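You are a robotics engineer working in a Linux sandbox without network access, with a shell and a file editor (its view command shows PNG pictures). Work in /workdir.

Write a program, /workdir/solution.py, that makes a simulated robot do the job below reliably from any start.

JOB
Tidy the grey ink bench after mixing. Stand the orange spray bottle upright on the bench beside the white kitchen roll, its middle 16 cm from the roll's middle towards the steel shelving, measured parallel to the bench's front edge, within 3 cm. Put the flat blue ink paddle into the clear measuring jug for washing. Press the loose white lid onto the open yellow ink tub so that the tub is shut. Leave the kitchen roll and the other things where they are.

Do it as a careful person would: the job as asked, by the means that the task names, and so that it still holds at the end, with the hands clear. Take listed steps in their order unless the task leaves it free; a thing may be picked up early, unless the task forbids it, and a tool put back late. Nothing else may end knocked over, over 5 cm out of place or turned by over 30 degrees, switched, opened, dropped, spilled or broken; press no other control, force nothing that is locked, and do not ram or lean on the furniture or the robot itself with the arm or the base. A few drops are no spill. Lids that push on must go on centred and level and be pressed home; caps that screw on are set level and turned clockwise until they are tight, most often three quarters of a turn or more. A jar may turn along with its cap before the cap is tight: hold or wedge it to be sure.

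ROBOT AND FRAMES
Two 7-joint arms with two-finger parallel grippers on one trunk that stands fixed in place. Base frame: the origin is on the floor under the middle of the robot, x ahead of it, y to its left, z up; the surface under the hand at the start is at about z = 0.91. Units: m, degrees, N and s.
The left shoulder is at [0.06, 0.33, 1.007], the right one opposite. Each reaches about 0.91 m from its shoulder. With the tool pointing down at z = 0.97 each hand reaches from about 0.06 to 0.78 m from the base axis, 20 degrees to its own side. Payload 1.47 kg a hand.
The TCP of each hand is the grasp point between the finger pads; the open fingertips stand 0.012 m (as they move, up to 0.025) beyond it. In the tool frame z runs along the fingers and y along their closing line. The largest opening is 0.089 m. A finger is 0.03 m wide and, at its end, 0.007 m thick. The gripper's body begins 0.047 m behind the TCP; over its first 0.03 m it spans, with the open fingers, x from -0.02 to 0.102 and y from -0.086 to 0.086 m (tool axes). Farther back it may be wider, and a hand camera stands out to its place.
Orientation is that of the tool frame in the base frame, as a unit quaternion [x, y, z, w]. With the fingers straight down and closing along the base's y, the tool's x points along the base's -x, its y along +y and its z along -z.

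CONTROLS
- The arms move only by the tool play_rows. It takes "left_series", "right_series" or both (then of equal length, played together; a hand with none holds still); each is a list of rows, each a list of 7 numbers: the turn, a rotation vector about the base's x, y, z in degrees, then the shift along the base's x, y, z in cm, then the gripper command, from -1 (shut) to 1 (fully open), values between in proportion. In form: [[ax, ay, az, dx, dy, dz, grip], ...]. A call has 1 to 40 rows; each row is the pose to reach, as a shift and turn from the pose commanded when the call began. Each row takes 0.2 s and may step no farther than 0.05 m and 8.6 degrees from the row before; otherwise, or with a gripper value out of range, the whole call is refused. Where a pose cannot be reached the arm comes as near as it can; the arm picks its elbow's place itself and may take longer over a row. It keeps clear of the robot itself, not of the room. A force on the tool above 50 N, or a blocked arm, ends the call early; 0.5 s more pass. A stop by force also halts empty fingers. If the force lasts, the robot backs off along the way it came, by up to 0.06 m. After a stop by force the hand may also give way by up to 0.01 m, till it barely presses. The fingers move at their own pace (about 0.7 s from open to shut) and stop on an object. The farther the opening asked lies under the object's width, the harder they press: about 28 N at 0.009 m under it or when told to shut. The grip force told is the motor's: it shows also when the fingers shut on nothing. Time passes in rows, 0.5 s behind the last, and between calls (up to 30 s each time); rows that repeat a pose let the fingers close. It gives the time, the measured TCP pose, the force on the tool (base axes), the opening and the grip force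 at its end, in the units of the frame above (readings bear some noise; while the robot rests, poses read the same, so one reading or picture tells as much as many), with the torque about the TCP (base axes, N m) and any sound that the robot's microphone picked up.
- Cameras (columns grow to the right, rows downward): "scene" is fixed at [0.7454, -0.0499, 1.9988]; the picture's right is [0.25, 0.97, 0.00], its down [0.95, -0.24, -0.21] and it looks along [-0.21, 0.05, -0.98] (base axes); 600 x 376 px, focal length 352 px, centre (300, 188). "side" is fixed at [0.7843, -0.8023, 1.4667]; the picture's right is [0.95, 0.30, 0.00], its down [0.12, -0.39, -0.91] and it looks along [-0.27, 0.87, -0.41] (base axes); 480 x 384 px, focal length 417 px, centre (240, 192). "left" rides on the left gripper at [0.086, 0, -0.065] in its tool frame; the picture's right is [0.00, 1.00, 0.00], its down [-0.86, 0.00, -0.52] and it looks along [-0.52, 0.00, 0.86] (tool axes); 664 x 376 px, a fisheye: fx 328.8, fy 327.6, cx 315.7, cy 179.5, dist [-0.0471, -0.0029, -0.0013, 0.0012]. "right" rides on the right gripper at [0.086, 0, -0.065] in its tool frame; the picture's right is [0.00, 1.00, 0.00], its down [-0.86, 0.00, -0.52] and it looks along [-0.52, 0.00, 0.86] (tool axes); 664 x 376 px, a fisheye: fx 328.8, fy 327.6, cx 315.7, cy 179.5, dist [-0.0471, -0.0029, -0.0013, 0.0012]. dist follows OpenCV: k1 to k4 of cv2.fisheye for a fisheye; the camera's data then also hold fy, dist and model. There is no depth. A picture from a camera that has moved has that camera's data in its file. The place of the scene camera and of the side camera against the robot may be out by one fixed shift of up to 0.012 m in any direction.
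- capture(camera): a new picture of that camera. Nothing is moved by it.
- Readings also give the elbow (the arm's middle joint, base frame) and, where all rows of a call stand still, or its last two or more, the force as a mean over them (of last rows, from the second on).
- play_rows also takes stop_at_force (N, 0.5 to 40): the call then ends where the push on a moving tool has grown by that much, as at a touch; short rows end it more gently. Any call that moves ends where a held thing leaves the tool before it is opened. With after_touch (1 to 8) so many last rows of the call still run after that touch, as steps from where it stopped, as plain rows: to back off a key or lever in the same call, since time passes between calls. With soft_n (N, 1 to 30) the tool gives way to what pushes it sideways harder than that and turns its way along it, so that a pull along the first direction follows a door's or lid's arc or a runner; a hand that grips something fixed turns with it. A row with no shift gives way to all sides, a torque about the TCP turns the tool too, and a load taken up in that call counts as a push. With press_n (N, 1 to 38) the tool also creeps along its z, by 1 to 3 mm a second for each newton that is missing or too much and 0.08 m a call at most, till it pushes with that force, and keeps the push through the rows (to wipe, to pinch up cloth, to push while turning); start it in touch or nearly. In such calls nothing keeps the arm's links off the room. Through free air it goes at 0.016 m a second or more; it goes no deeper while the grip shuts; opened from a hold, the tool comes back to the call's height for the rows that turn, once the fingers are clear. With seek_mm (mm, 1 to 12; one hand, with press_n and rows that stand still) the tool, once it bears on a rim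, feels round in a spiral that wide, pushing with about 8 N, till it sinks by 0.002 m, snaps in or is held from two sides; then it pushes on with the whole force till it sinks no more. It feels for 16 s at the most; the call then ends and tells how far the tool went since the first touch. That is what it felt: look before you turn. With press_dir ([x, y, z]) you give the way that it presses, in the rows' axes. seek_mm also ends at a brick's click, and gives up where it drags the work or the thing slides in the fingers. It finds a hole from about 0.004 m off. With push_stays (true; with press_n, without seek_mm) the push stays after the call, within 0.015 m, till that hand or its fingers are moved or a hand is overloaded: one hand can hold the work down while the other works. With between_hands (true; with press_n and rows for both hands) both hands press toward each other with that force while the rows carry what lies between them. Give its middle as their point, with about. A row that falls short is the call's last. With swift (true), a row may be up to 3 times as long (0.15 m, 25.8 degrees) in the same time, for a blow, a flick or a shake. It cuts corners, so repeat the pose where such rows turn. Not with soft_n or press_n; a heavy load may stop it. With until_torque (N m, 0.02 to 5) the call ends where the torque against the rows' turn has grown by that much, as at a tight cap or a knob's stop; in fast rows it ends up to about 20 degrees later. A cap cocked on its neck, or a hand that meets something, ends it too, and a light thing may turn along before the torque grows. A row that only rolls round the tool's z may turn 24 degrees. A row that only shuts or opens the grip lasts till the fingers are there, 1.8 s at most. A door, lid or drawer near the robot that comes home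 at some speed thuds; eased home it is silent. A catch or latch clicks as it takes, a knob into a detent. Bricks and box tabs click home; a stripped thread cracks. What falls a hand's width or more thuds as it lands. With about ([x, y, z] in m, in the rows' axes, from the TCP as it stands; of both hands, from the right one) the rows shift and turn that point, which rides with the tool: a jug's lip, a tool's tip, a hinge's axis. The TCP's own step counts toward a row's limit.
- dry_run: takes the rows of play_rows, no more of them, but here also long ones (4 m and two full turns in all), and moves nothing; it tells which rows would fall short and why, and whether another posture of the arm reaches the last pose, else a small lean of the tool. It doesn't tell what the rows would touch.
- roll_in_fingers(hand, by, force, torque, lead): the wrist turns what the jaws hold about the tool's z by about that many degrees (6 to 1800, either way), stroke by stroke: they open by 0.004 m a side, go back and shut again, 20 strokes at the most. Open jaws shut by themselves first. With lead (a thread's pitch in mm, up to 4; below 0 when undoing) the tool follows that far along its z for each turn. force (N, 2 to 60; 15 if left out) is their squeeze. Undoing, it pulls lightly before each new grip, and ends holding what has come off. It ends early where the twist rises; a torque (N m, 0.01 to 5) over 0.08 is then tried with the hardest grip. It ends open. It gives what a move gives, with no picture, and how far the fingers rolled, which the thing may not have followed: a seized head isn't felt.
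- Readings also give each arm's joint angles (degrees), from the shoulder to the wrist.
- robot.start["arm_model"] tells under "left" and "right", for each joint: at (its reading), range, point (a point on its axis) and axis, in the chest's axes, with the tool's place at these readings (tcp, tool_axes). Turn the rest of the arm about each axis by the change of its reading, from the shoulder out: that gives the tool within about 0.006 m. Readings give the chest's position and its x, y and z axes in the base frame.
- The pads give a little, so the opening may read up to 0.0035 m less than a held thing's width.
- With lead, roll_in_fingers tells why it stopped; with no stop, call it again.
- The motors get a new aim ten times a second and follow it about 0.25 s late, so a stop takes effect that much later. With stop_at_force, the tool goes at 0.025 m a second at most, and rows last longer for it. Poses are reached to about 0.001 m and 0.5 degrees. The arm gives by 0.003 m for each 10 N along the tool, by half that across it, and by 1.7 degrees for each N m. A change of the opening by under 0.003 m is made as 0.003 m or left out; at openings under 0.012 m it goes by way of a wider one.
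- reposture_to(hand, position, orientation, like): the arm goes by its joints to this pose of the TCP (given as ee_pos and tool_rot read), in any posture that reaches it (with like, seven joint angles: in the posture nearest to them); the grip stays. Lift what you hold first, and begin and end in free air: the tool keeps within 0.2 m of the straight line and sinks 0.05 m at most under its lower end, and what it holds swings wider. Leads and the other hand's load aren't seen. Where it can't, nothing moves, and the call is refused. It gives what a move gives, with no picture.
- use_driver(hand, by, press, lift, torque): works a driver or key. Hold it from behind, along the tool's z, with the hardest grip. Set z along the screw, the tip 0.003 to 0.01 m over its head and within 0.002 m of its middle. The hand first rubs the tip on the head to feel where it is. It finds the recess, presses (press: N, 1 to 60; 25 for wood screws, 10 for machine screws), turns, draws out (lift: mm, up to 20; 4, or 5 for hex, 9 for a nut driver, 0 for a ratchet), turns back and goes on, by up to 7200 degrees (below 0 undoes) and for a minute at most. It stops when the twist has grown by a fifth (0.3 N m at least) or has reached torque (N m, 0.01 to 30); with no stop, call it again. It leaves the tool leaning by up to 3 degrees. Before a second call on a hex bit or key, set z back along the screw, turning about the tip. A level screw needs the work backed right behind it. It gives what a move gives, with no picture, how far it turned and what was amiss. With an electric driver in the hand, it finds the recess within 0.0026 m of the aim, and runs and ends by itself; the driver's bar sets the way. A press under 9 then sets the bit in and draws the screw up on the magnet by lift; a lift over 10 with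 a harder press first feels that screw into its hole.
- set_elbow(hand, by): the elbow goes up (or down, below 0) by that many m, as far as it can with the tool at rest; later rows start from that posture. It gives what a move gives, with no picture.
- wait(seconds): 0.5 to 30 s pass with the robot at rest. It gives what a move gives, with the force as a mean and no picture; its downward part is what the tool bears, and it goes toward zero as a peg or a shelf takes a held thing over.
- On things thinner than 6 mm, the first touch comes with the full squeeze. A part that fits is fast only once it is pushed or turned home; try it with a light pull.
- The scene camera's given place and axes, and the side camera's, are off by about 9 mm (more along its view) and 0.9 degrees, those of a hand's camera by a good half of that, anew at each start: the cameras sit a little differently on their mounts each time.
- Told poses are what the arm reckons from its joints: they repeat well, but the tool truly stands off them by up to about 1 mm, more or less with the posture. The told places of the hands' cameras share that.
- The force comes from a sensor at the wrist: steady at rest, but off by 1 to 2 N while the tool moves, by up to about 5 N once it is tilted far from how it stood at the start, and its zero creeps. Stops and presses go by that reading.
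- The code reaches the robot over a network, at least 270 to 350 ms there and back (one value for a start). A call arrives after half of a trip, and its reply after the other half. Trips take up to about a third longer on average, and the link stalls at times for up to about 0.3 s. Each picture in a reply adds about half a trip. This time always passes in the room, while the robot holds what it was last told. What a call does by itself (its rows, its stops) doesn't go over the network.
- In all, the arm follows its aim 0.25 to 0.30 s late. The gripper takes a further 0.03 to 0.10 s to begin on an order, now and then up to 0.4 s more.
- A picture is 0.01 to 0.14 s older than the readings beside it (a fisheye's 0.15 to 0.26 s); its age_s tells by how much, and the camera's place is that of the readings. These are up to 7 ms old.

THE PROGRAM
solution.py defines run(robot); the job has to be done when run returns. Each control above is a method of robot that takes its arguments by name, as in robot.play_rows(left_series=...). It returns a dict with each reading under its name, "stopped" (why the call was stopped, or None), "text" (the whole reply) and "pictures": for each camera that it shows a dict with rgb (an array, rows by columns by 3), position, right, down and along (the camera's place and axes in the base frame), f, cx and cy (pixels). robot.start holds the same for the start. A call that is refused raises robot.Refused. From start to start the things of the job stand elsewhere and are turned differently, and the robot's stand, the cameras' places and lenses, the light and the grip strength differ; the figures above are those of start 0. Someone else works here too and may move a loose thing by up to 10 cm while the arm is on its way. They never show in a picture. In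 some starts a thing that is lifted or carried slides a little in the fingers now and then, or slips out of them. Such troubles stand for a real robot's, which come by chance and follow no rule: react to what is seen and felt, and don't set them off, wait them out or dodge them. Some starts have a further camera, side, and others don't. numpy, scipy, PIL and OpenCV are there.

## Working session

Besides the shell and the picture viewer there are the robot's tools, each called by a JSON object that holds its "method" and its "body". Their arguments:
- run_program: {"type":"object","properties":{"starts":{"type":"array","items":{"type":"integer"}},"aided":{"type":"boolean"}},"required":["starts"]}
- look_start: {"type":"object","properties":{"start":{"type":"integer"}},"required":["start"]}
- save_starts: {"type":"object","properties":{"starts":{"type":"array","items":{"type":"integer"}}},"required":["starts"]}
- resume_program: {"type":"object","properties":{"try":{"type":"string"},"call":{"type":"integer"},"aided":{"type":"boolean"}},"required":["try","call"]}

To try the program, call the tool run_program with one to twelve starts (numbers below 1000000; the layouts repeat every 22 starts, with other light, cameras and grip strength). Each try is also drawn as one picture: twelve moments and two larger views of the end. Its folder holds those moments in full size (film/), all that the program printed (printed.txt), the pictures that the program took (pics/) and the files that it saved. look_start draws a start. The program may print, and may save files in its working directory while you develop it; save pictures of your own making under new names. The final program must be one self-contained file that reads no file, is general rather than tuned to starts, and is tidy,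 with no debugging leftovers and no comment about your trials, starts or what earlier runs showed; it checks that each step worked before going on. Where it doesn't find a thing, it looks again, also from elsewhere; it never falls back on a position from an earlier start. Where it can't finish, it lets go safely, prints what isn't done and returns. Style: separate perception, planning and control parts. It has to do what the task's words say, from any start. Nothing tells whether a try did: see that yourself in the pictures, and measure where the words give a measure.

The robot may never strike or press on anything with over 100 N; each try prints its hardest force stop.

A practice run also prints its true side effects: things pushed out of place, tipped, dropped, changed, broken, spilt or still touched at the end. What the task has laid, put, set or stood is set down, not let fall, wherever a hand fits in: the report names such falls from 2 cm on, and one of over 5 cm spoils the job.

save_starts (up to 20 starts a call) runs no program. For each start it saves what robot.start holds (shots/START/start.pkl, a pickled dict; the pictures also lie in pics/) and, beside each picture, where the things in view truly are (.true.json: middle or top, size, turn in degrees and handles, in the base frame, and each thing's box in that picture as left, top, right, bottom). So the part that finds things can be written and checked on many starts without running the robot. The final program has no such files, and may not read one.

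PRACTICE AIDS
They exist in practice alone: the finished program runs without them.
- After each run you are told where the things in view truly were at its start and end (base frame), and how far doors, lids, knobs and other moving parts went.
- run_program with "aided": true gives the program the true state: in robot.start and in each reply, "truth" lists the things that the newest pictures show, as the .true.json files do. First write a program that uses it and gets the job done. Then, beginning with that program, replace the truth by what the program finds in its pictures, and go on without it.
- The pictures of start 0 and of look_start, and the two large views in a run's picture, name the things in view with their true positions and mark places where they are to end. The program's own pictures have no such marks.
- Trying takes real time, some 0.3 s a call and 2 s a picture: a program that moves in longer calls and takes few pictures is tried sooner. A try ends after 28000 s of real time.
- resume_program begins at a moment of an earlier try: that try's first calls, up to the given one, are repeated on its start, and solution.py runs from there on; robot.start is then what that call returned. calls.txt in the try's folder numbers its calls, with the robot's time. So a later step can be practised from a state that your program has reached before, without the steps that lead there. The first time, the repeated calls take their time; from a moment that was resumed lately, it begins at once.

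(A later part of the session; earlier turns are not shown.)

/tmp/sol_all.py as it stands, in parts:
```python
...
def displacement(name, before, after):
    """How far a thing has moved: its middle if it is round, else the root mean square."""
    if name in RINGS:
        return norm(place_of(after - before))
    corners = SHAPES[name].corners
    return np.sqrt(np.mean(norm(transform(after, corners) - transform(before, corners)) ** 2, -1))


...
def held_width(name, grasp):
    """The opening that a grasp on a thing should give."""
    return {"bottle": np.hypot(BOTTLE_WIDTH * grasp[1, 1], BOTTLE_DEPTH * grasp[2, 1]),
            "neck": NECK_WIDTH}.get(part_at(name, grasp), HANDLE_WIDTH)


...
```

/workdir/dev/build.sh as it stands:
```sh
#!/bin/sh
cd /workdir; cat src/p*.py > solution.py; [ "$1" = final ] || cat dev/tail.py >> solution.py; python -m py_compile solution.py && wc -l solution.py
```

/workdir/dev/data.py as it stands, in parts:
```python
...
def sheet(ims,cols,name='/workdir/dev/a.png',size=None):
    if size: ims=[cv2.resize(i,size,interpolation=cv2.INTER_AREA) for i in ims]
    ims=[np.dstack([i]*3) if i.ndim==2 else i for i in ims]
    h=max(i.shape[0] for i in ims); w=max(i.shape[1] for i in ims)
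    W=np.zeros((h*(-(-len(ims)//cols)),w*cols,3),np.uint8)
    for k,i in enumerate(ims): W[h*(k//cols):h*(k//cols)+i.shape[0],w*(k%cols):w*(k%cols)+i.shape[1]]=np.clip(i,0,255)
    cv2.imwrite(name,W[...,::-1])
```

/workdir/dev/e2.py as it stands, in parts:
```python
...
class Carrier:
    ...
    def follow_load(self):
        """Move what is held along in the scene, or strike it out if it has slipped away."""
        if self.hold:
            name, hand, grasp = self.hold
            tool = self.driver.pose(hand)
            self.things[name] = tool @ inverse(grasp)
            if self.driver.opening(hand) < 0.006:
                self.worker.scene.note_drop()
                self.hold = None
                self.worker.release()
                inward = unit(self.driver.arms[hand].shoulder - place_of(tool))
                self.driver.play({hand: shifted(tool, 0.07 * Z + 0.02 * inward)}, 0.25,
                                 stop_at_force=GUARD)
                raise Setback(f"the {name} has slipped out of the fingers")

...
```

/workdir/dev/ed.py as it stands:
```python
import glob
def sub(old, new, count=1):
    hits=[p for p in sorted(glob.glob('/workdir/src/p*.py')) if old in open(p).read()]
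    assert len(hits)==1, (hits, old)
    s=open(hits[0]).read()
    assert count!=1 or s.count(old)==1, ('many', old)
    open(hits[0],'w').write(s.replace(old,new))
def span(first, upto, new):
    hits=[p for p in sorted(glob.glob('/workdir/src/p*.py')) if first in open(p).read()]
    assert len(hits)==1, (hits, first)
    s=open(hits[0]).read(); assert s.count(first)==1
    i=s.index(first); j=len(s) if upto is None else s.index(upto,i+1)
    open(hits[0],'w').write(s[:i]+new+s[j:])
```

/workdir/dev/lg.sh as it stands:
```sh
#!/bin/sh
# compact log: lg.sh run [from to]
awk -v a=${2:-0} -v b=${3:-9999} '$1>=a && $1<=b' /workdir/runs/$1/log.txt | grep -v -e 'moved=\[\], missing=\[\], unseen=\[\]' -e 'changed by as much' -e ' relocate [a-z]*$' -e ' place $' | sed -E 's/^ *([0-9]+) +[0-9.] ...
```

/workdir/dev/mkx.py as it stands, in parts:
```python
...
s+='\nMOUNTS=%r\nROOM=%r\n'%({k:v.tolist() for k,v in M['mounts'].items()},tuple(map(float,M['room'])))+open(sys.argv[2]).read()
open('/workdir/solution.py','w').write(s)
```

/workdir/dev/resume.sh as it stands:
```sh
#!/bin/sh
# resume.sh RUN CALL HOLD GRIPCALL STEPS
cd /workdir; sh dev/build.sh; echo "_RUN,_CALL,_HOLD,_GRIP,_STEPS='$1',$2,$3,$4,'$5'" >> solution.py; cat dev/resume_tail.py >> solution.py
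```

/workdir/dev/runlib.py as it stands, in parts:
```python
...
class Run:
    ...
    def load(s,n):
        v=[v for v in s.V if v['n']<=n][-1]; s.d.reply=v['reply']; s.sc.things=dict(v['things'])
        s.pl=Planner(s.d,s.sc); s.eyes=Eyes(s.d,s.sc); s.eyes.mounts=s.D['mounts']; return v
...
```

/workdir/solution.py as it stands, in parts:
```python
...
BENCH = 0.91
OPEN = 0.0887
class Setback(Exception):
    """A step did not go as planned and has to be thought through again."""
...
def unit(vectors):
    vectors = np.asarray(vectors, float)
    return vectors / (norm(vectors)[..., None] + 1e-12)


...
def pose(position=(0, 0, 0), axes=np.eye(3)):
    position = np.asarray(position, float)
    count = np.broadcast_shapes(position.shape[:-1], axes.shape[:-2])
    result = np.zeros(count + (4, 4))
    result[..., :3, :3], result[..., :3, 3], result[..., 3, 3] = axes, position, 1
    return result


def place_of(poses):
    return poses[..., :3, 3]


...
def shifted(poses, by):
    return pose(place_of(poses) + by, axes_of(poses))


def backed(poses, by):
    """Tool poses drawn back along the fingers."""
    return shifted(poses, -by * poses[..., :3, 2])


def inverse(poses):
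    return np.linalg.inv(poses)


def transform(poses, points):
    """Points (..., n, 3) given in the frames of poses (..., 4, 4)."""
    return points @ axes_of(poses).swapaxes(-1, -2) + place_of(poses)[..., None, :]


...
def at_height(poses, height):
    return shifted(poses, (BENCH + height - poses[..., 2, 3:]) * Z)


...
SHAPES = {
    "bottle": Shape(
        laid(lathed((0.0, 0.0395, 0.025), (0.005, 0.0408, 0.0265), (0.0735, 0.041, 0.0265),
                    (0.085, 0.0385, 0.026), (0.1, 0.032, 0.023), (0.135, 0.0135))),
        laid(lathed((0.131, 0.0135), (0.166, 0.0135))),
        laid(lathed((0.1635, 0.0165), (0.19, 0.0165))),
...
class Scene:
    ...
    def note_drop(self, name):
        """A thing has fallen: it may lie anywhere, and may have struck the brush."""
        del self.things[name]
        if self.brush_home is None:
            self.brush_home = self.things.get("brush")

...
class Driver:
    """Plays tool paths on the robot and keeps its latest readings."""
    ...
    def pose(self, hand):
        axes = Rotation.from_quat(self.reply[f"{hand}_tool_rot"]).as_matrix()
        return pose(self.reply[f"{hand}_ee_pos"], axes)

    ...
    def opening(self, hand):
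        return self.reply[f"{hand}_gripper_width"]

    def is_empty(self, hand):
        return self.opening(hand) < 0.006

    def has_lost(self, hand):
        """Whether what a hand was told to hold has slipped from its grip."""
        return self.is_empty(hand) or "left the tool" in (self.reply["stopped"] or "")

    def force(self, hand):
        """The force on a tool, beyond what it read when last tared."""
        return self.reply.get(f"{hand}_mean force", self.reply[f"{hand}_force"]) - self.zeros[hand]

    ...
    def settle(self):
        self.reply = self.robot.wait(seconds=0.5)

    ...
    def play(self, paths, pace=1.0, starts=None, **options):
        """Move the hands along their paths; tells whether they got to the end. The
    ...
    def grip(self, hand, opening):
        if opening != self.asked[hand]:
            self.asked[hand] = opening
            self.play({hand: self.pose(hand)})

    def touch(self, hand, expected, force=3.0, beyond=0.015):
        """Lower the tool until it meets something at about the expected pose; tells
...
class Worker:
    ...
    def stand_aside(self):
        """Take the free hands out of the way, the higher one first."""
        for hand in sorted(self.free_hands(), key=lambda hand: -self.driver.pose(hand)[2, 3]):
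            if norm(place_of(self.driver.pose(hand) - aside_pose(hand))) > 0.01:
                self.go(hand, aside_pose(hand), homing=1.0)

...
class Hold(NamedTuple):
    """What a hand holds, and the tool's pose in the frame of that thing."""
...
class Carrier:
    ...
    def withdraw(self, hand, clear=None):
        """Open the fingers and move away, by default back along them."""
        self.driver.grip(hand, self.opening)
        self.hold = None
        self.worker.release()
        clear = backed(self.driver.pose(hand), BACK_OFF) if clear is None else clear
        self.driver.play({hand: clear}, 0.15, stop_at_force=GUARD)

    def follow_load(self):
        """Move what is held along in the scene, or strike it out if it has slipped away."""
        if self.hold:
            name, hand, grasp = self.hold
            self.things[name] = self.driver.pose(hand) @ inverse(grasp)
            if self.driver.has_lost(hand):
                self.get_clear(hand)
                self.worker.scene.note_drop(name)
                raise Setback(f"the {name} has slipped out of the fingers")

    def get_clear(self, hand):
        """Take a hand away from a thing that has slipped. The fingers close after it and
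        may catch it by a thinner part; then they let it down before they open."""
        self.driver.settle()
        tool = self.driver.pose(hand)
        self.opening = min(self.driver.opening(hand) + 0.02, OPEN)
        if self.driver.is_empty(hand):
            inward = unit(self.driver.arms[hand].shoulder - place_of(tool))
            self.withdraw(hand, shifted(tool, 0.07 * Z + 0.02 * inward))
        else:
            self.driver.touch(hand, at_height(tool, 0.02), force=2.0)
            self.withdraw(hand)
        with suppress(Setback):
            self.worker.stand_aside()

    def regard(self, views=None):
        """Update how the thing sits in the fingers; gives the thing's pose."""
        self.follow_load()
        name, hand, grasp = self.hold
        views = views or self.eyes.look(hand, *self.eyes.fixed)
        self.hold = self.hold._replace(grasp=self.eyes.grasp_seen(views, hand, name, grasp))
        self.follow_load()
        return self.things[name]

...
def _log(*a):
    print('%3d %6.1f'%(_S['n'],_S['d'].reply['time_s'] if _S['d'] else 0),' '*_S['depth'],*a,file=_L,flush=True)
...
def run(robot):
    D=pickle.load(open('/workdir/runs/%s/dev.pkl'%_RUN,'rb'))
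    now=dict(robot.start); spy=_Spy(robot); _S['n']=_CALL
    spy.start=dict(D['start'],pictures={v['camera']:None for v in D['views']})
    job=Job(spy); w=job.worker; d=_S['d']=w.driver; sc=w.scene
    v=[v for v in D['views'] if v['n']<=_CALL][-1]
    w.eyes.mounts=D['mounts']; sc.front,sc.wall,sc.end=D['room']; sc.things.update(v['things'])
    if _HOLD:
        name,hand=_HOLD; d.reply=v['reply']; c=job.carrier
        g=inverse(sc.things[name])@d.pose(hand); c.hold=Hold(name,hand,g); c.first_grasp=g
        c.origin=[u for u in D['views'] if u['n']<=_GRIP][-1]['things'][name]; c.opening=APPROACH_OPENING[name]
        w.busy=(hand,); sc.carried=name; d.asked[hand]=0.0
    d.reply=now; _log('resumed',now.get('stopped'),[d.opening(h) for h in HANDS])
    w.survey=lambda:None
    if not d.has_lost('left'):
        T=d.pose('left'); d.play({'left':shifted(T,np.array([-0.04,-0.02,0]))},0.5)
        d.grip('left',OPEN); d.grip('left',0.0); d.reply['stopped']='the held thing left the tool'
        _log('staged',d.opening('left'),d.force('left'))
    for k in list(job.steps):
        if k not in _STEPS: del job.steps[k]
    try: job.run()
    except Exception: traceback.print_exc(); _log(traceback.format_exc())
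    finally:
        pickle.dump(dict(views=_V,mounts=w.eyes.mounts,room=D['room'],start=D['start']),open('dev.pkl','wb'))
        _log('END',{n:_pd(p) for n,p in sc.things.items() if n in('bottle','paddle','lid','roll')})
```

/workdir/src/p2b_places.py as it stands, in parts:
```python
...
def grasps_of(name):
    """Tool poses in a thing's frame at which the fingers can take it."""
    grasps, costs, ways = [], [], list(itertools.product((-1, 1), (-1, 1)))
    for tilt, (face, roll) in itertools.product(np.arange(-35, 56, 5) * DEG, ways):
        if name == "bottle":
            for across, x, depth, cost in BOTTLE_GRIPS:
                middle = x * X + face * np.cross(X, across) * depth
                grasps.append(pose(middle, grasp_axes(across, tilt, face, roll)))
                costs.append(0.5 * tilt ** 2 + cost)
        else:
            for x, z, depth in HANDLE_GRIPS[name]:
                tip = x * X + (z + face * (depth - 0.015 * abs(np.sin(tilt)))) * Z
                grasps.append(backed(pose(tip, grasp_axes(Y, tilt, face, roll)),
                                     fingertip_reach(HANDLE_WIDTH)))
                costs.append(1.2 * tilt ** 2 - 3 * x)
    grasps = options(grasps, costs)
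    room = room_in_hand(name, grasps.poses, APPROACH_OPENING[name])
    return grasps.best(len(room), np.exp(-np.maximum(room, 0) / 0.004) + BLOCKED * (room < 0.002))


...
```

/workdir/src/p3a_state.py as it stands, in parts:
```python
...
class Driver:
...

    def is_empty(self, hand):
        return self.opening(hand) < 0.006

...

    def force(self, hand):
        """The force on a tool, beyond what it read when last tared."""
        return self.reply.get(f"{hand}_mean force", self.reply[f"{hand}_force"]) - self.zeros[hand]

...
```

```bash
cd /workdir; sh dev/lg.sh 040_start91 | cut -c1-200
```

```text
127 resumed None [.0792,.0888]
130 grip left .0412 
130 staged .0412 [-0.26 -1.91  2.55]
132 touch True dz 115.7 F[-0.5 -1.7  1.6] [63,11,-47,109,-51,74,-68] 
139 find bottle err[-2.7,-2.1,0.5] 
145  m bottle True 0.75 (.581 .336 .910) yaw-83 el90 err[-2.3,-2.1,0.5] 
150 pick bottle
150  plan left c7.4 (.085 .000 .003) tilt-35.0 cam-1 
156  review Review(moved=[],missing=[roll],unseen=[]) {pad: 0.91,bru: 1.0,tub: 0.74,rol: 0.45,lid: 0.69,jug: 0.44,bot: 0.92} 
156  m bottle True 0.92 (.580 .337 .910) yaw-83 el90 err[-3.7,-1.1,0.5] 
158  m bottle True 0.97 (.579 .339 .910) yaw-83 el90 err[-3.9,0.5,0.5] 
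160  m bottle True 0.75 (.579 .337 .910) yaw-83 el90 err[-3.9,-0.8,0.5] 
161  grip left .0792 
162     ! play_rows {'stopped': 'stopped in row 6 (left hand): the held thing left the tool
164 touch True dz 110.7 F[-1.5 -2.5  1.8] [6,22,17,88,-53,102,-56] 
167    ! play_rows {'heard': 'thud,thud,thud,thud'}
171 find bottle MISSING 
171 tour 
191 find bottle MISSING 
195 find bottle MISSING 
195 tour 
215 find bottle MISSING 
219 find bottle MISSING 
219 tour 
239 find bottle MISSING 
247 find bottle MISSING 
247 tour 
267 find bottle MISSING 
271 find bottle MISSING 
271 tour 
291 find bottle MISSING 
299 find bottle MISSING 
299 tour 
319 find bottle MISSING 
323 find bottle MISSING 
323 tour 
343 find bottle MISSING 
347 END {'paddle': '(.385 .196 .915) yaw90 el0','roll': '(.625 .524 .910) yaw0 el0','lid': '(.499 .185 .910) yaw0 el0'}
```

```bash
cd /workdir; cat runs/040_start91/calls.txt | sed -n '125,170p' | tr '\n' ';'; ls runs/040_start91/film; cat > /tmp/peek.py <<'E'
import numpy as np
def run(robot):
    s=robot.start
    print(s['stopped'],s['left_gripper_width'],s['left_ee_pos'],s['left_tool_rot'],s['left_force'])
    for c in ('side','left','scene'):
        r=robot.capture(camera=c)
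        print([(t['name'],t['centre'],t['tilt'],t['yaw']) for t in r['truth'] if t['name']=='small spray bottle'])
E
cp /tmp/peek.py solution.py
```

```text
125 309.7 s capture;126 310.2 s capture;127 314.3 s play_rows;128 315.9 s play_rows;129 317.3 s play_rows;130 318.8 s play_rows;131 320.2 s wait;132 321.5 s play_rows;133 322.8 s play_rows;134 326.5 s play_rows;135 334.6 s play_rows;136 334.9 s capture;137 335.6 s capture;138 336.1 s capture;139 336.7 s capture;140 338.6 s capture;141 339.2 s capture;142 345.1 s play_rows;143 345.4 s capture;144 351.5 s play_rows;145 351.9 s capture;146 357.7 s play_rows;147 358.1 s capture;148 358.6 s capture;149 359.3 s capture;150 359.8 s capture;151 374.9 s play_rows;152 381.0 s play_rows;153 381.4 s capture;154 381.9 s capture;155 382.5 s capture;156 383.0 s capture;157 386.0 s play_rows;158 386.4 s capture;159 389.0 s play_rows;160 389.4 s capture;161 391.5 s play_rows;162 394.5 s play_rows;163 395.9 s wait;164 397.2 s play_rows;165 398.8 s play_rows;166 402.5 s play_rows;167 410.6 s play_rows;168 410.9 s capture;169 411.6 s capture;170 412.1 s capture;00_310s.png
01_339s.png
02_381s.png
03_436s.png
04_474s.png
05_536s.png
06_600s.png
07_641s.png
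08_705s.png
09_777s.png
10_841s.png
11_863s.png
```

View /workdir/runs/040_start91/film.png

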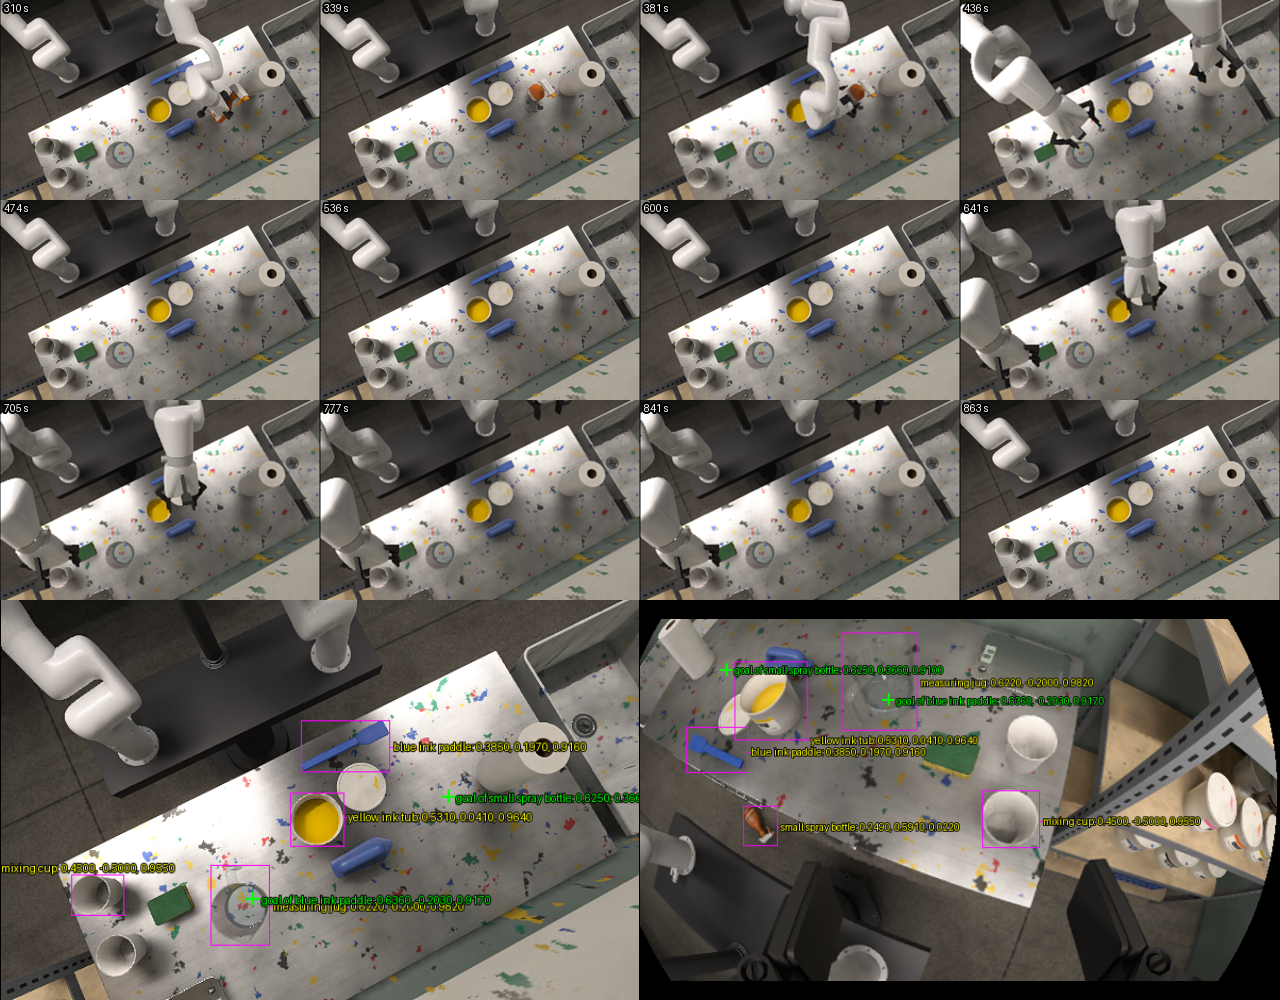

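{"method": "resume_program", "body": {"try": "040_start91", "call": 165, "aided": true}}

```text
start 91: the program ran to its end; ended at 402 s after 3 calls; force stops 0; side effects: spray is still touched; picture: runs/041_start91/film.png
truly, at the start (base frame, m): small spray bottle middle [0.817, 0.127, 0.932], turned 91.0 degrees; ink bench worktop top [0.638, 0.05, 0.91], turned -90.0 degrees; blue ink paddle middle [0.385, 0.197, 0.916], turned 90.0 degrees; measuring jug middle [0.622, -0.2, 0.982], turned 168.0 degrees; yellow ink tub middle [0.531, 0.041, 0.964], turned -92.0 degrees; yellow ink tub lid middle [0.5, 0.187, 0.915], turned 90.0 degrees; scrubbing brush middle [0.659, 0.103, 0.952], turned 89.0 degrees
truly, at the end (base frame, m): small spray bottle middle [0.602, 0.321, 1.022], turned -178.0 degrees; ink bench worktop top [0.638, 0.05, 0.91], turned -90.0 degrees; blue ink paddle middle [0.385, 0.197, 0.916], turned 90.0 degrees; measuring jug middle [0.622, -0.2, 0.982], turned 168.0 degrees; yellow ink tub middle [0.531, 0.041, 0.964], turned -92.0 degrees; small spray bottle trigger middle [0.633, 0.322, 1.09], turned to -0.0 degrees (shut 0.0, open 20.0); yellow ink tub lid middle [0.5, 0.187, 0.915], turned 90.0 degrees; kitchen roll middle [0.625, 0.526, 1.025], turned 90.0 degrees; scrubbing brush middle [0.659, 0.103, 0.952], turned 89.0 degrees; top ink bench drawer middle [0.576, 0.438, 0.788], slid to 0.0 (shut 0.0, open 0.475); second ink bench drawer middle [0.576, 0.438, 0.642], slid to 0.0 (shut 0.0, open 0.475); mixing cup middle [0.45, -0.5, 0.955], turned 90.0 degrees
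truly, parts that move: small spray bottle trigger turns from 0 (shut) to 20 (open) degrees: -0 at the start, -0 to -0 on the way, -0 at the end; top ink bench drawer slides from 0 (shut) to 475 (open) mm: 0 at the start, 0 to 0 on the way, 0 at the end; second ink bench drawer slides from 0 (shut) to 475 (open) mm: 0 at the start, 0 to 0 on the way, 0 at the end
None 0.0799 [0.5922, 0.3229, 0.9977] [0.679, -0.593, -0.295, -0.316] [-1.6, -2.3, -3.5]
[('small spray bottle', [0.602, 0.321, 1.022], 0, -178.0)]
[('small spray bottle', [0.602, 0.321, 1.022], 0, -178.0)]
[('small spray bottle', [0.602, 0.321, 1.022], 0, -178.0)]
```

```bash
cd /workdir/dev; python - <<'E'
from runlib import *
D=pickle.load(open('/workdir/runs/040_start91/dev.pkl','rb'))
for v in D['views']:
    if 153<=v['n']<=171:
        rp=v['reply']
        print(v['n'],v['camera'],np.round(rp['left_ee_pos'],3),np.round(rp['left_tool_rot'],2),rp['left_gripper_width'],rp['left_finger_force'],np.round(rp['left_force'],1),v['truth']['bottle'])
E
python runlib.py 3 040_start91:153,155,156,158,160 2>&1 | tail -2
```

```text
153 scene [0.588 0.283 1.035] [ 0.66 -0.59 -0.34 -0.3 ] 0.0888 0.1 [-2.1 -2.9  0.8] (array([0.59 , 0.339, 1.022]), -174.0, 0, 153)
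154 right [0.588 0.283 1.035] [ 0.66 -0.59 -0.34 -0.3 ] 0.0888 0.1 [-2.1 -2.9  0.8] (array([0.59 , 0.339, 1.022]), -174.0, 0, 154)
155 left [0.588 0.283 1.035] [ 0.66 -0.59 -0.34 -0.3 ] 0.0888 0.1 [-2.1 -2.9  0.8] (array([0.59 , 0.339, 1.022]), -174.0, 0, 155)
156 side [0.588 0.283 1.035] [ 0.66 -0.59 -0.34 -0.3 ] 0.0888 0.1 [-2.1 -2.9  0.8] (array([0.59 , 0.339, 1.022]), -174.0, 0, 156)
158 left [0.583 0.312 1.016] [ 0.66 -0.59 -0.34 -0.3 ] 0.0888 0.1 [-1.5 -3.2  0.2] (array([0.59 , 0.339, 1.022]), -174.0, 0, 158)
160 left [0.58  0.341 0.995] [ 0.66 -0.59 -0.34 -0.31] 0.0888 0.0 [-1.5 -3.2  0.5] (array([0.59 , 0.339, 1.022]), -174.0, 0, 160)
168 scene [0.3   0.45  1.361] [ 0.89 -0.15  0.42  0.07] 0.0696 0.1 [2.  2.4 2.3] (array([0.249, 0.591, 0.022]), 155.0, 95, 168)
169 right [0.3   0.45  1.361] [ 0.89 -0.15  0.42  0.07] 0.0696 0.1 [2.  2.4 2.3] (array([0.249, 0.591, 0.022]), 155.0, 95, 169)
170 left [0.3   0.45  1.361] [ 0.89 -0.15  0.42  0.07] 0.0696 0.1 [2.  2.4 2.3] (array([0.249, 0.591, 0.022]), 155.0, 95, 170)
171 side [0.3   0.45  1.361] [ 0.89 -0.15  0.42  0.07] 0.0696 0.1 [2.  2.4 2.3] (array([0.249, 0.591, 0.022]), 155.0, 95, 171)
```

```bash
cd /workdir; cat src/p*.py > solution.py; cat >> solution.py <<'E'
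import pickle
def run(robot):
    D=pickle.load(open('/workdir/runs/036_start91/dev.pkl','rb')); now=dict(robot.start)
    class W: start=D['start']; Refused=robot.Refused; play_rows=robot.play_rows; wait=robot.wait; capture=robot.capture
    d=Driver(W); d.reply=now; h='left'
    def show(tag,pics=True):
        for c in ('side','left') if pics else ():
            r=robot.capture(camera=c)
        b=[(t['centre'],t['tilt'],t['yaw']) for t in r['truth'] if t['name']=='small spray bottle'] if pics else ''
        print(tag,d.reply['stopped'],round(d.opening(h),4),place_of(d.pose(h)).round(3),d.force(h).round(1),b)
    show('start',False)
    d.play({h:shifted(d.pose(h),0.04*Z)},0.2); show('up',False)
    d.grip(h,0.0); d.settle(); show('shut')
    d.touch(h,at_height(d.pose(h),0.02),force=2.0); show('touch',False)
    d.grip(h,d.opening(h)+0.02); show('open')
    for k in range(2):
        d.play({h:backed(d.pose(h),0.035)},0.15,stop_at_force=8); show('back')
E
```

```text
(no output)
```

{"method": "resume_program", "body": {"try": "040_start91", "call": 160, "aided": true}}

```text
start 91: the program ran to its end; ended at 408 s after 15 calls; force stops 0; side effects: none; picture: runs/042_start91/film.png
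truly, at the start (base frame, m): small spray bottle middle [0.817, 0.127, 0.932], turned 91.0 degrees; ink bench worktop top [0.638, 0.05, 0.91], turned -90.0 degrees; blue ink paddle middle [0.385, 0.197, 0.916], turned 90.0 degrees; measuring jug middle [0.622, -0.2, 0.982], turned 168.0 degrees; yellow ink tub middle [0.531, 0.041, 0.964], turned -92.0 degrees; yellow ink tub lid middle [0.5, 0.187, 0.915], turned 90.0 degrees; scrubbing brush middle [0.659, 0.103, 0.952], turned 89.0 degrees
truly, at the end (base frame, m): small spray bottle middle [0.6, 0.336, 1.022], turned 174.0 degrees; ink bench worktop top [0.638, 0.05, 0.91], turned -90.0 degrees; blue ink paddle middle [0.385, 0.197, 0.916], turned 90.0 degrees; measuring jug middle [0.622, -0.2, 0.982], turned 168.0 degrees; yellow ink tub middle [0.531, 0.041, 0.964], turned -92.0 degrees; small spray bottle trigger middle [0.63, 0.333, 1.09], turned to -0.0 degrees (shut 0.0, open 20.0); yellow ink tub lid middle [0.5, 0.187, 0.915], turned 90.0 degrees; scrubbing brush middle [0.659, 0.103, 0.952], turned 89.0 degrees; kitchen roll middle [0.625, 0.526, 1.025], turned 90.0 degrees; top ink bench drawer middle [0.576, 0.438, 0.788], slid to 0.0 (shut 0.0, open 0.475); mixing cup middle [0.45, -0.5, 0.955], turned 90.0 degrees
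truly, parts that move: small spray bottle trigger turns from 0 (shut) to 20 (open) degrees: -0 at the start, -0 to -0 on the way, -0 at the end; top ink bench drawer slides from 0 (shut) to 475 (open) mm: 0 at the start, 0 to 0 on the way, 0 at the end; second ink bench drawer slides from 0 (shut) to 475 (open) mm: 0 at the start, 0 to 0 on the way, 0 at the end
start None 0.0888 [0.579 0.341 0.994] [-1.3 -3.   0.9] 
up None 0.0883 [0.579 0.341 1.034] [-1.6 -2.9  0.5] 
shut None 0.058 [0.579 0.341 1.036] [-2.1 -2.9  4. ] [([0.588, 0.341, 1.022], 0, 176.0)]
touch stopped in row 2 (left hand): the force on the tool changed by as much as was asked; the commanded pose now lies on the row's line, as far along as the tool got 0.0575 [0.579 0.341 1.036] [-1.3 -2.7  1.8] 
open None 0.0771 [0.579 0.34  1.036] [-1.6 -2.9  0.8] [([0.588, 0.341, 1.022], 0, 176.0)]
back None 0.0771 [0.582 0.312 1.055] [-1.9 -3.1 -1.5] [([0.593, 0.339, 1.023], 1, 172.0)]
back None 0.0771 [0.585 0.284 1.076] [-1.7 -3.   0.5] [([0.6, 0.336, 1.022], 0, 174.0)]
```

```bash
cd /workdir/dev; python - <<'E'
from data import *
ims=[cv2.imread(f)[...,::-1] for f in sorted(glob.glob('/workdir/runs/042_start91/pics/*.png')) if not os.path.basename(f).startswith('000')]
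ims=ims[-8:]
sheet([cv2.resize(i[110:350,0:300],None,fx=1.55,fy=1.55) for i in ims[0::2]]+[cv2.resize(i,None,fx=0.7,fy=0.7) for i in ims[1::2]],4)
E
```

```text
(no output)
```

View /workdir/dev/a.png

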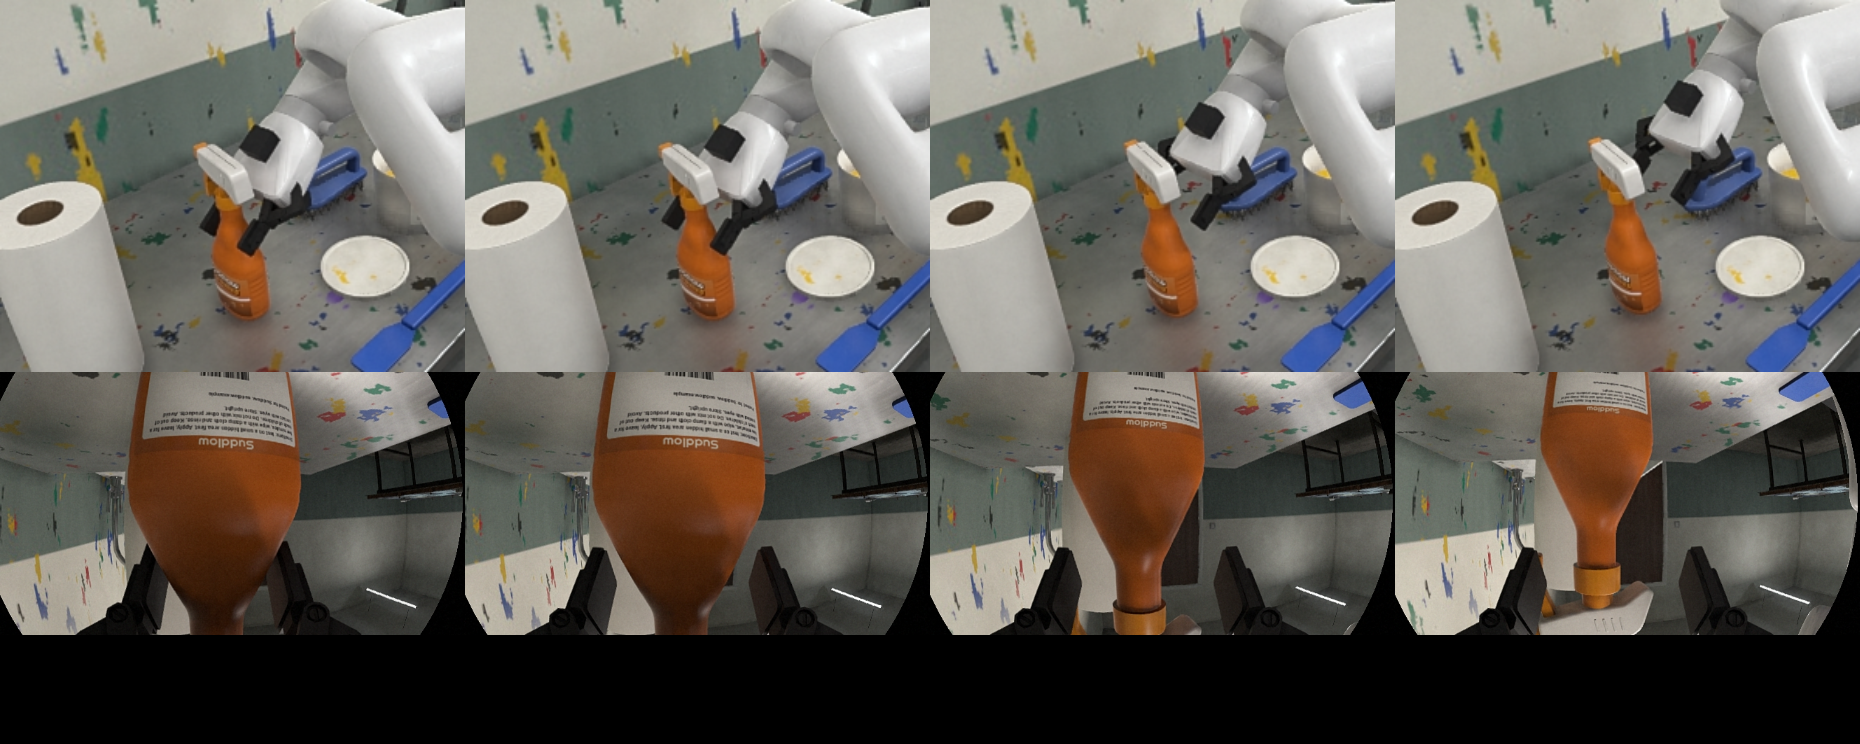

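```bash
cd /workdir/dev; python - <<'E'
from ed import *
span('    def follow_load(self):','    def regard(self','''    def follow_load(self):
        """Move what is held along in the scene, or strike it out if it has slipped away."""
        if self.hold:
            name, hand, grasp = self.hold
            self.things[name] = self.driver.pose(hand) @ inverse(grasp)
            if self.driver.has_lost(hand):
                self.get_clear(name, hand)
                self.worker.scene.note_drop(name)
                raise Setback(f"the {name} has slipped out of the fingers")

    def get_clear(self, name, hand):
        """Take a hand away from a thing that has slipped. The fingers close after it and
        may catch it by a thinner part: then they let it down, open a little, and leave
        square to its length, so as not to hook anything that stands out from it."""
        self.driver.settle()
        tool, thing = self.driver.pose(hand), self.things[name]
        self.opening = min(self.driver.opening(hand) + 0.02, OPEN)
        if self.driver.is_empty(hand):
            away = 0.07 * Z + 0.02 * unit(self.driver.arms[hand].shoulder - place_of(tool))
        else:
            self.driver.touch(hand, at_height(tool, 0.02), force=2.0)
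            away = 0.08 * unit(np.cross(thing[:3, 0], np.cross(thing[:3, 0], tool[:3, 2])))
            away[2] = max(away[2], 0.0)
        self.withdraw(hand, shifted(self.driver.pose(hand), away))
        fall = transform(thing, SHAPES[name].corners)[:, 2].min() - BENCH
        self.things[name] = shifted(thing, -fall * Z)
        with suppress(Setback):
            self.worker.stand_aside()

''')
E
cd ..; sh dev/resume.sh 040_start91 160 "None" 160 bottle; python - <<'E'
s=open('/workdir/solution.py').read()
s=s.replace("    w.survey=lambda:None\n","""    w.survey=lambda:None
    c=job.carrier; h='left'; g=inverse(sc.things['bottle'])@d.pose(h); c.origin=sc.things['bottle']; c.first_grasp=g; c.hold=Hold('bottle',h,g); w.busy=(h,); sc.carried='bottle'
    d.play({h:shifted(d.pose(h),_UP*Z)},0.2); d.grip(h,0.0); d.reply['stopped']='the held thing left the tool'
    _log('staged',d.opening('left'),d.force('left'))
""")+"\n_UP=0.052\n"
open('/workdir/solution.py','w').write(s)
E
```

```text
2578 solution.py
```

{"method": "resume_program", "body": {"try": "040_start91", "call": 160, "aided": true}}

```text
start 91: the program ran to its end; ended at 534 s after 74 calls; force stops 0; side effects: none; picture: runs/043_start91/film.png
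truly, at the start (base frame, m): small spray bottle middle [0.817, 0.127, 0.932], turned 91.0 degrees; ink bench worktop top [0.638, 0.05, 0.91], turned -90.0 degrees; blue ink paddle middle [0.385, 0.197, 0.916], turned 90.0 degrees; measuring jug middle [0.622, -0.2, 0.982], turned 168.0 degrees; yellow ink tub middle [0.531, 0.041, 0.964], turned -92.0 degrees; yellow ink tub lid middle [0.5, 0.187, 0.915], turned 90.0 degrees; scrubbing brush middle [0.659, 0.103, 0.952], turned 89.0 degrees
truly, at the end (base frame, m): small spray bottle middle [0.631, 0.365, 1.022], turned 166.0 degrees; ink bench worktop top [0.638, 0.05, 0.91], turned -90.0 degrees; blue ink paddle middle [0.385, 0.197, 0.916], turned 90.0 degrees; measuring jug middle [0.622, -0.2, 0.982], turned 168.0 degrees; yellow ink tub middle [0.531, 0.041, 0.964], turned -92.0 degrees; mixing cup middle [0.45, -0.5, 0.955], turned 90.0 degrees
truly, parts that move: small spray bottle trigger turns from 0 (shut) to 20 (open) degrees: -0 at the start, -0 to -0 on the way, -0 at the end; top ink bench drawer slides from 0 (shut) to 475 (open) mm: 0 at the start, 0 to 0 on the way, 0 at the end; second ink bench drawer slides from 0 (shut) to 475 (open) mm: 0 at the start, 0 to 0 on the way, 0 at the end
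Setback: the bottle has slipped out of the fingers.
The bench is tidy.
```

```bash
cd /workdir; sh dev/lg.sh 043_start91 | cut -c1-200
```

```text
160 resumed None [.0888,.0888]
162    ! play_rows {'heard': 'click'}
162 grip left .0517 
162 staged .0517 [-1.44 -2.87  2.93]
164 touch True dz 117.0 F[-0.6 -3.   0.7] [7,23,18,87,-53,103,-56] 
171 find bottle err[-1.9,-1.5,0.5] 
177  m bottle True 0.84 (.590 .344 .910) yaw-91 el90 err[-1.9,-1.1,0.5] 
182 pick bottle
182  plan left c7.1 (.085 .000 .003) tilt-35.0 cam-1 
188  review Review(moved=[],missing=[roll],unseen=[]) {pad: 0.98,bru: 1.0,tub: 0.75,rol: 0.43,lid: 0.67,jug: 0.42,bot: 0.9} 
188  m bottle True 0.89 (.589 .344 .910) yaw-91 el90 err[-3.1,-0.7,0.5] 
190  m bottle True 0.93 (.589 .346 .910) yaw-91 el90 err[-2.9,1.3,0.5] 
192  m bottle True 0.75 (.589 .345 .910) yaw-92 el90 err[-3.3,-0.3,0.5] 
193  grip left .0792 
197 seen bottle (.083 .001 .005) tilt-34.9 cam-1 was (.086 .001 .004) tilt-35.2 cam-1 cert 0.93 err[-2.4,-1.7,3.6] w.0792 tt 0 
201  seen bottle (.082 .001 .005) tilt-34.8 cam-1 was (.083 .001 .005) tilt-34.9 cam-1 cert 0.91 err[-2.9,-1.0,4.0] w.0792 tt 1 
205  seen bottle (.082 .001 .005) tilt-34.7 cam-1 was (.082 .001 .005) tilt-34.8 cam-1 cert 0.92 err[-2.7,-0.8,3.4] w.0792 tt 1 
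210  seen bottle (.083 .001 .005) tilt-35.2 cam-1 was (.082 .001 .005) tilt-34.7 cam-1 cert 0.92 err[-3.0,-1.2,3.7] w.0792 tt 1 
210  lower (.621 .365 .910) yaw-105 el90
213   touch True dz 3.9 F[-0.8 -2.2 -2.5] [-2,17,19,104,-63,76,-61] 
216   seen bottle (.083 .001 .005) tilt-35.6 cam-1 was (.083 .001 .005) tilt-35.2 cam-1 cert 0.9 err[-2.2,-1.3,3.5] w.0792 tt 1 
225  m bottle True 0.77 (.622 .365 .910) yaw-104 el90 err[-2.7,-1.5,0.5] 
234 END {'paddle': '(.385 .196 .915) yaw90 el0','roll': '(.625 .524 .910) yaw0 el0','lid': '(.499 .185 .910) yaw0 el0','bottle': '(.622 .365 .910) yaw-104 el90'}
```

```bash
cd /workdir/dev; python - <<'E'
from ed import *
span('    def is_empty(self, hand):','    def force(self','''    def has_lost(self, hand, width):
        """Whether a hand has lost its grip on a part of that width."""
        return self.opening(hand) < 0.75 * width or "left the tool" in (self.reply["stopped"] or "")

''')
sub("            if self.driver.has_lost(hand):\n","            if self.driver.has_lost(hand, held_width(name, self.first_grasp)):\n")
sub("        if self.driver.is_empty(hand):\n","        if self.driver.opening(hand) < 0.006:\n")
sub('''        if name == "bottle":
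            touched = self.driver.touch(hand, tool)
            rests = touched and displacement(name, goal, self.regard()) < 0.014
        else:
            self.driver.touch(hand, tool, beyond=0.004)
            self.follow_load()
''','''        touched = self.driver.touch(hand, tool, beyond=0.015 if name == "bottle" else 0.004)
        self.follow_load()
        if name == "bottle":
            rests = touched and displacement(name, goal, self.regard()) < 0.014
        else:
''')
E
awk 'length>100' ../src/p*.py; python unused.py; grep -h "grip -> " ../runs/0[23]*/log.txt | awk '{print $NF=="" ? "" : $(NF-1)}' | cut -c1-5 | sort | uniq -c; grep -h "grasp_seen -> brush" ../runs/*/log.txt | head -3; sh build.sh
```

```text
once: []
undefined: set()
     90 0.000
     10 0.021
     81 0.022
      1 0.025
      3 0.032
      1 0.034
      3 0.035
      8 0.036
     34 0.078
    127 0.079
 35  578.4   grasp_seen -> brush (0.002 -0.001 0.084) tilt-15.5 cam-1 was (0.002 -0.001 0.084) tilt-15.3 cam-1 cert 0.96 err[-0.3, -0.9, -0.1](age0) w0.0256 true tilt 0 [0.1s]
 40  590.2   grasp_seen -> brush (0.001 -0.000 0.085) tilt-13.9 cam-1 was (0.002 -0.001 0.084) tilt-15.5 cam-1 cert 1.0 err[-1.6, 0.3, -0.7](age0) w0.0256 true tilt 1 [0.1s]
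2574 solution.py
```

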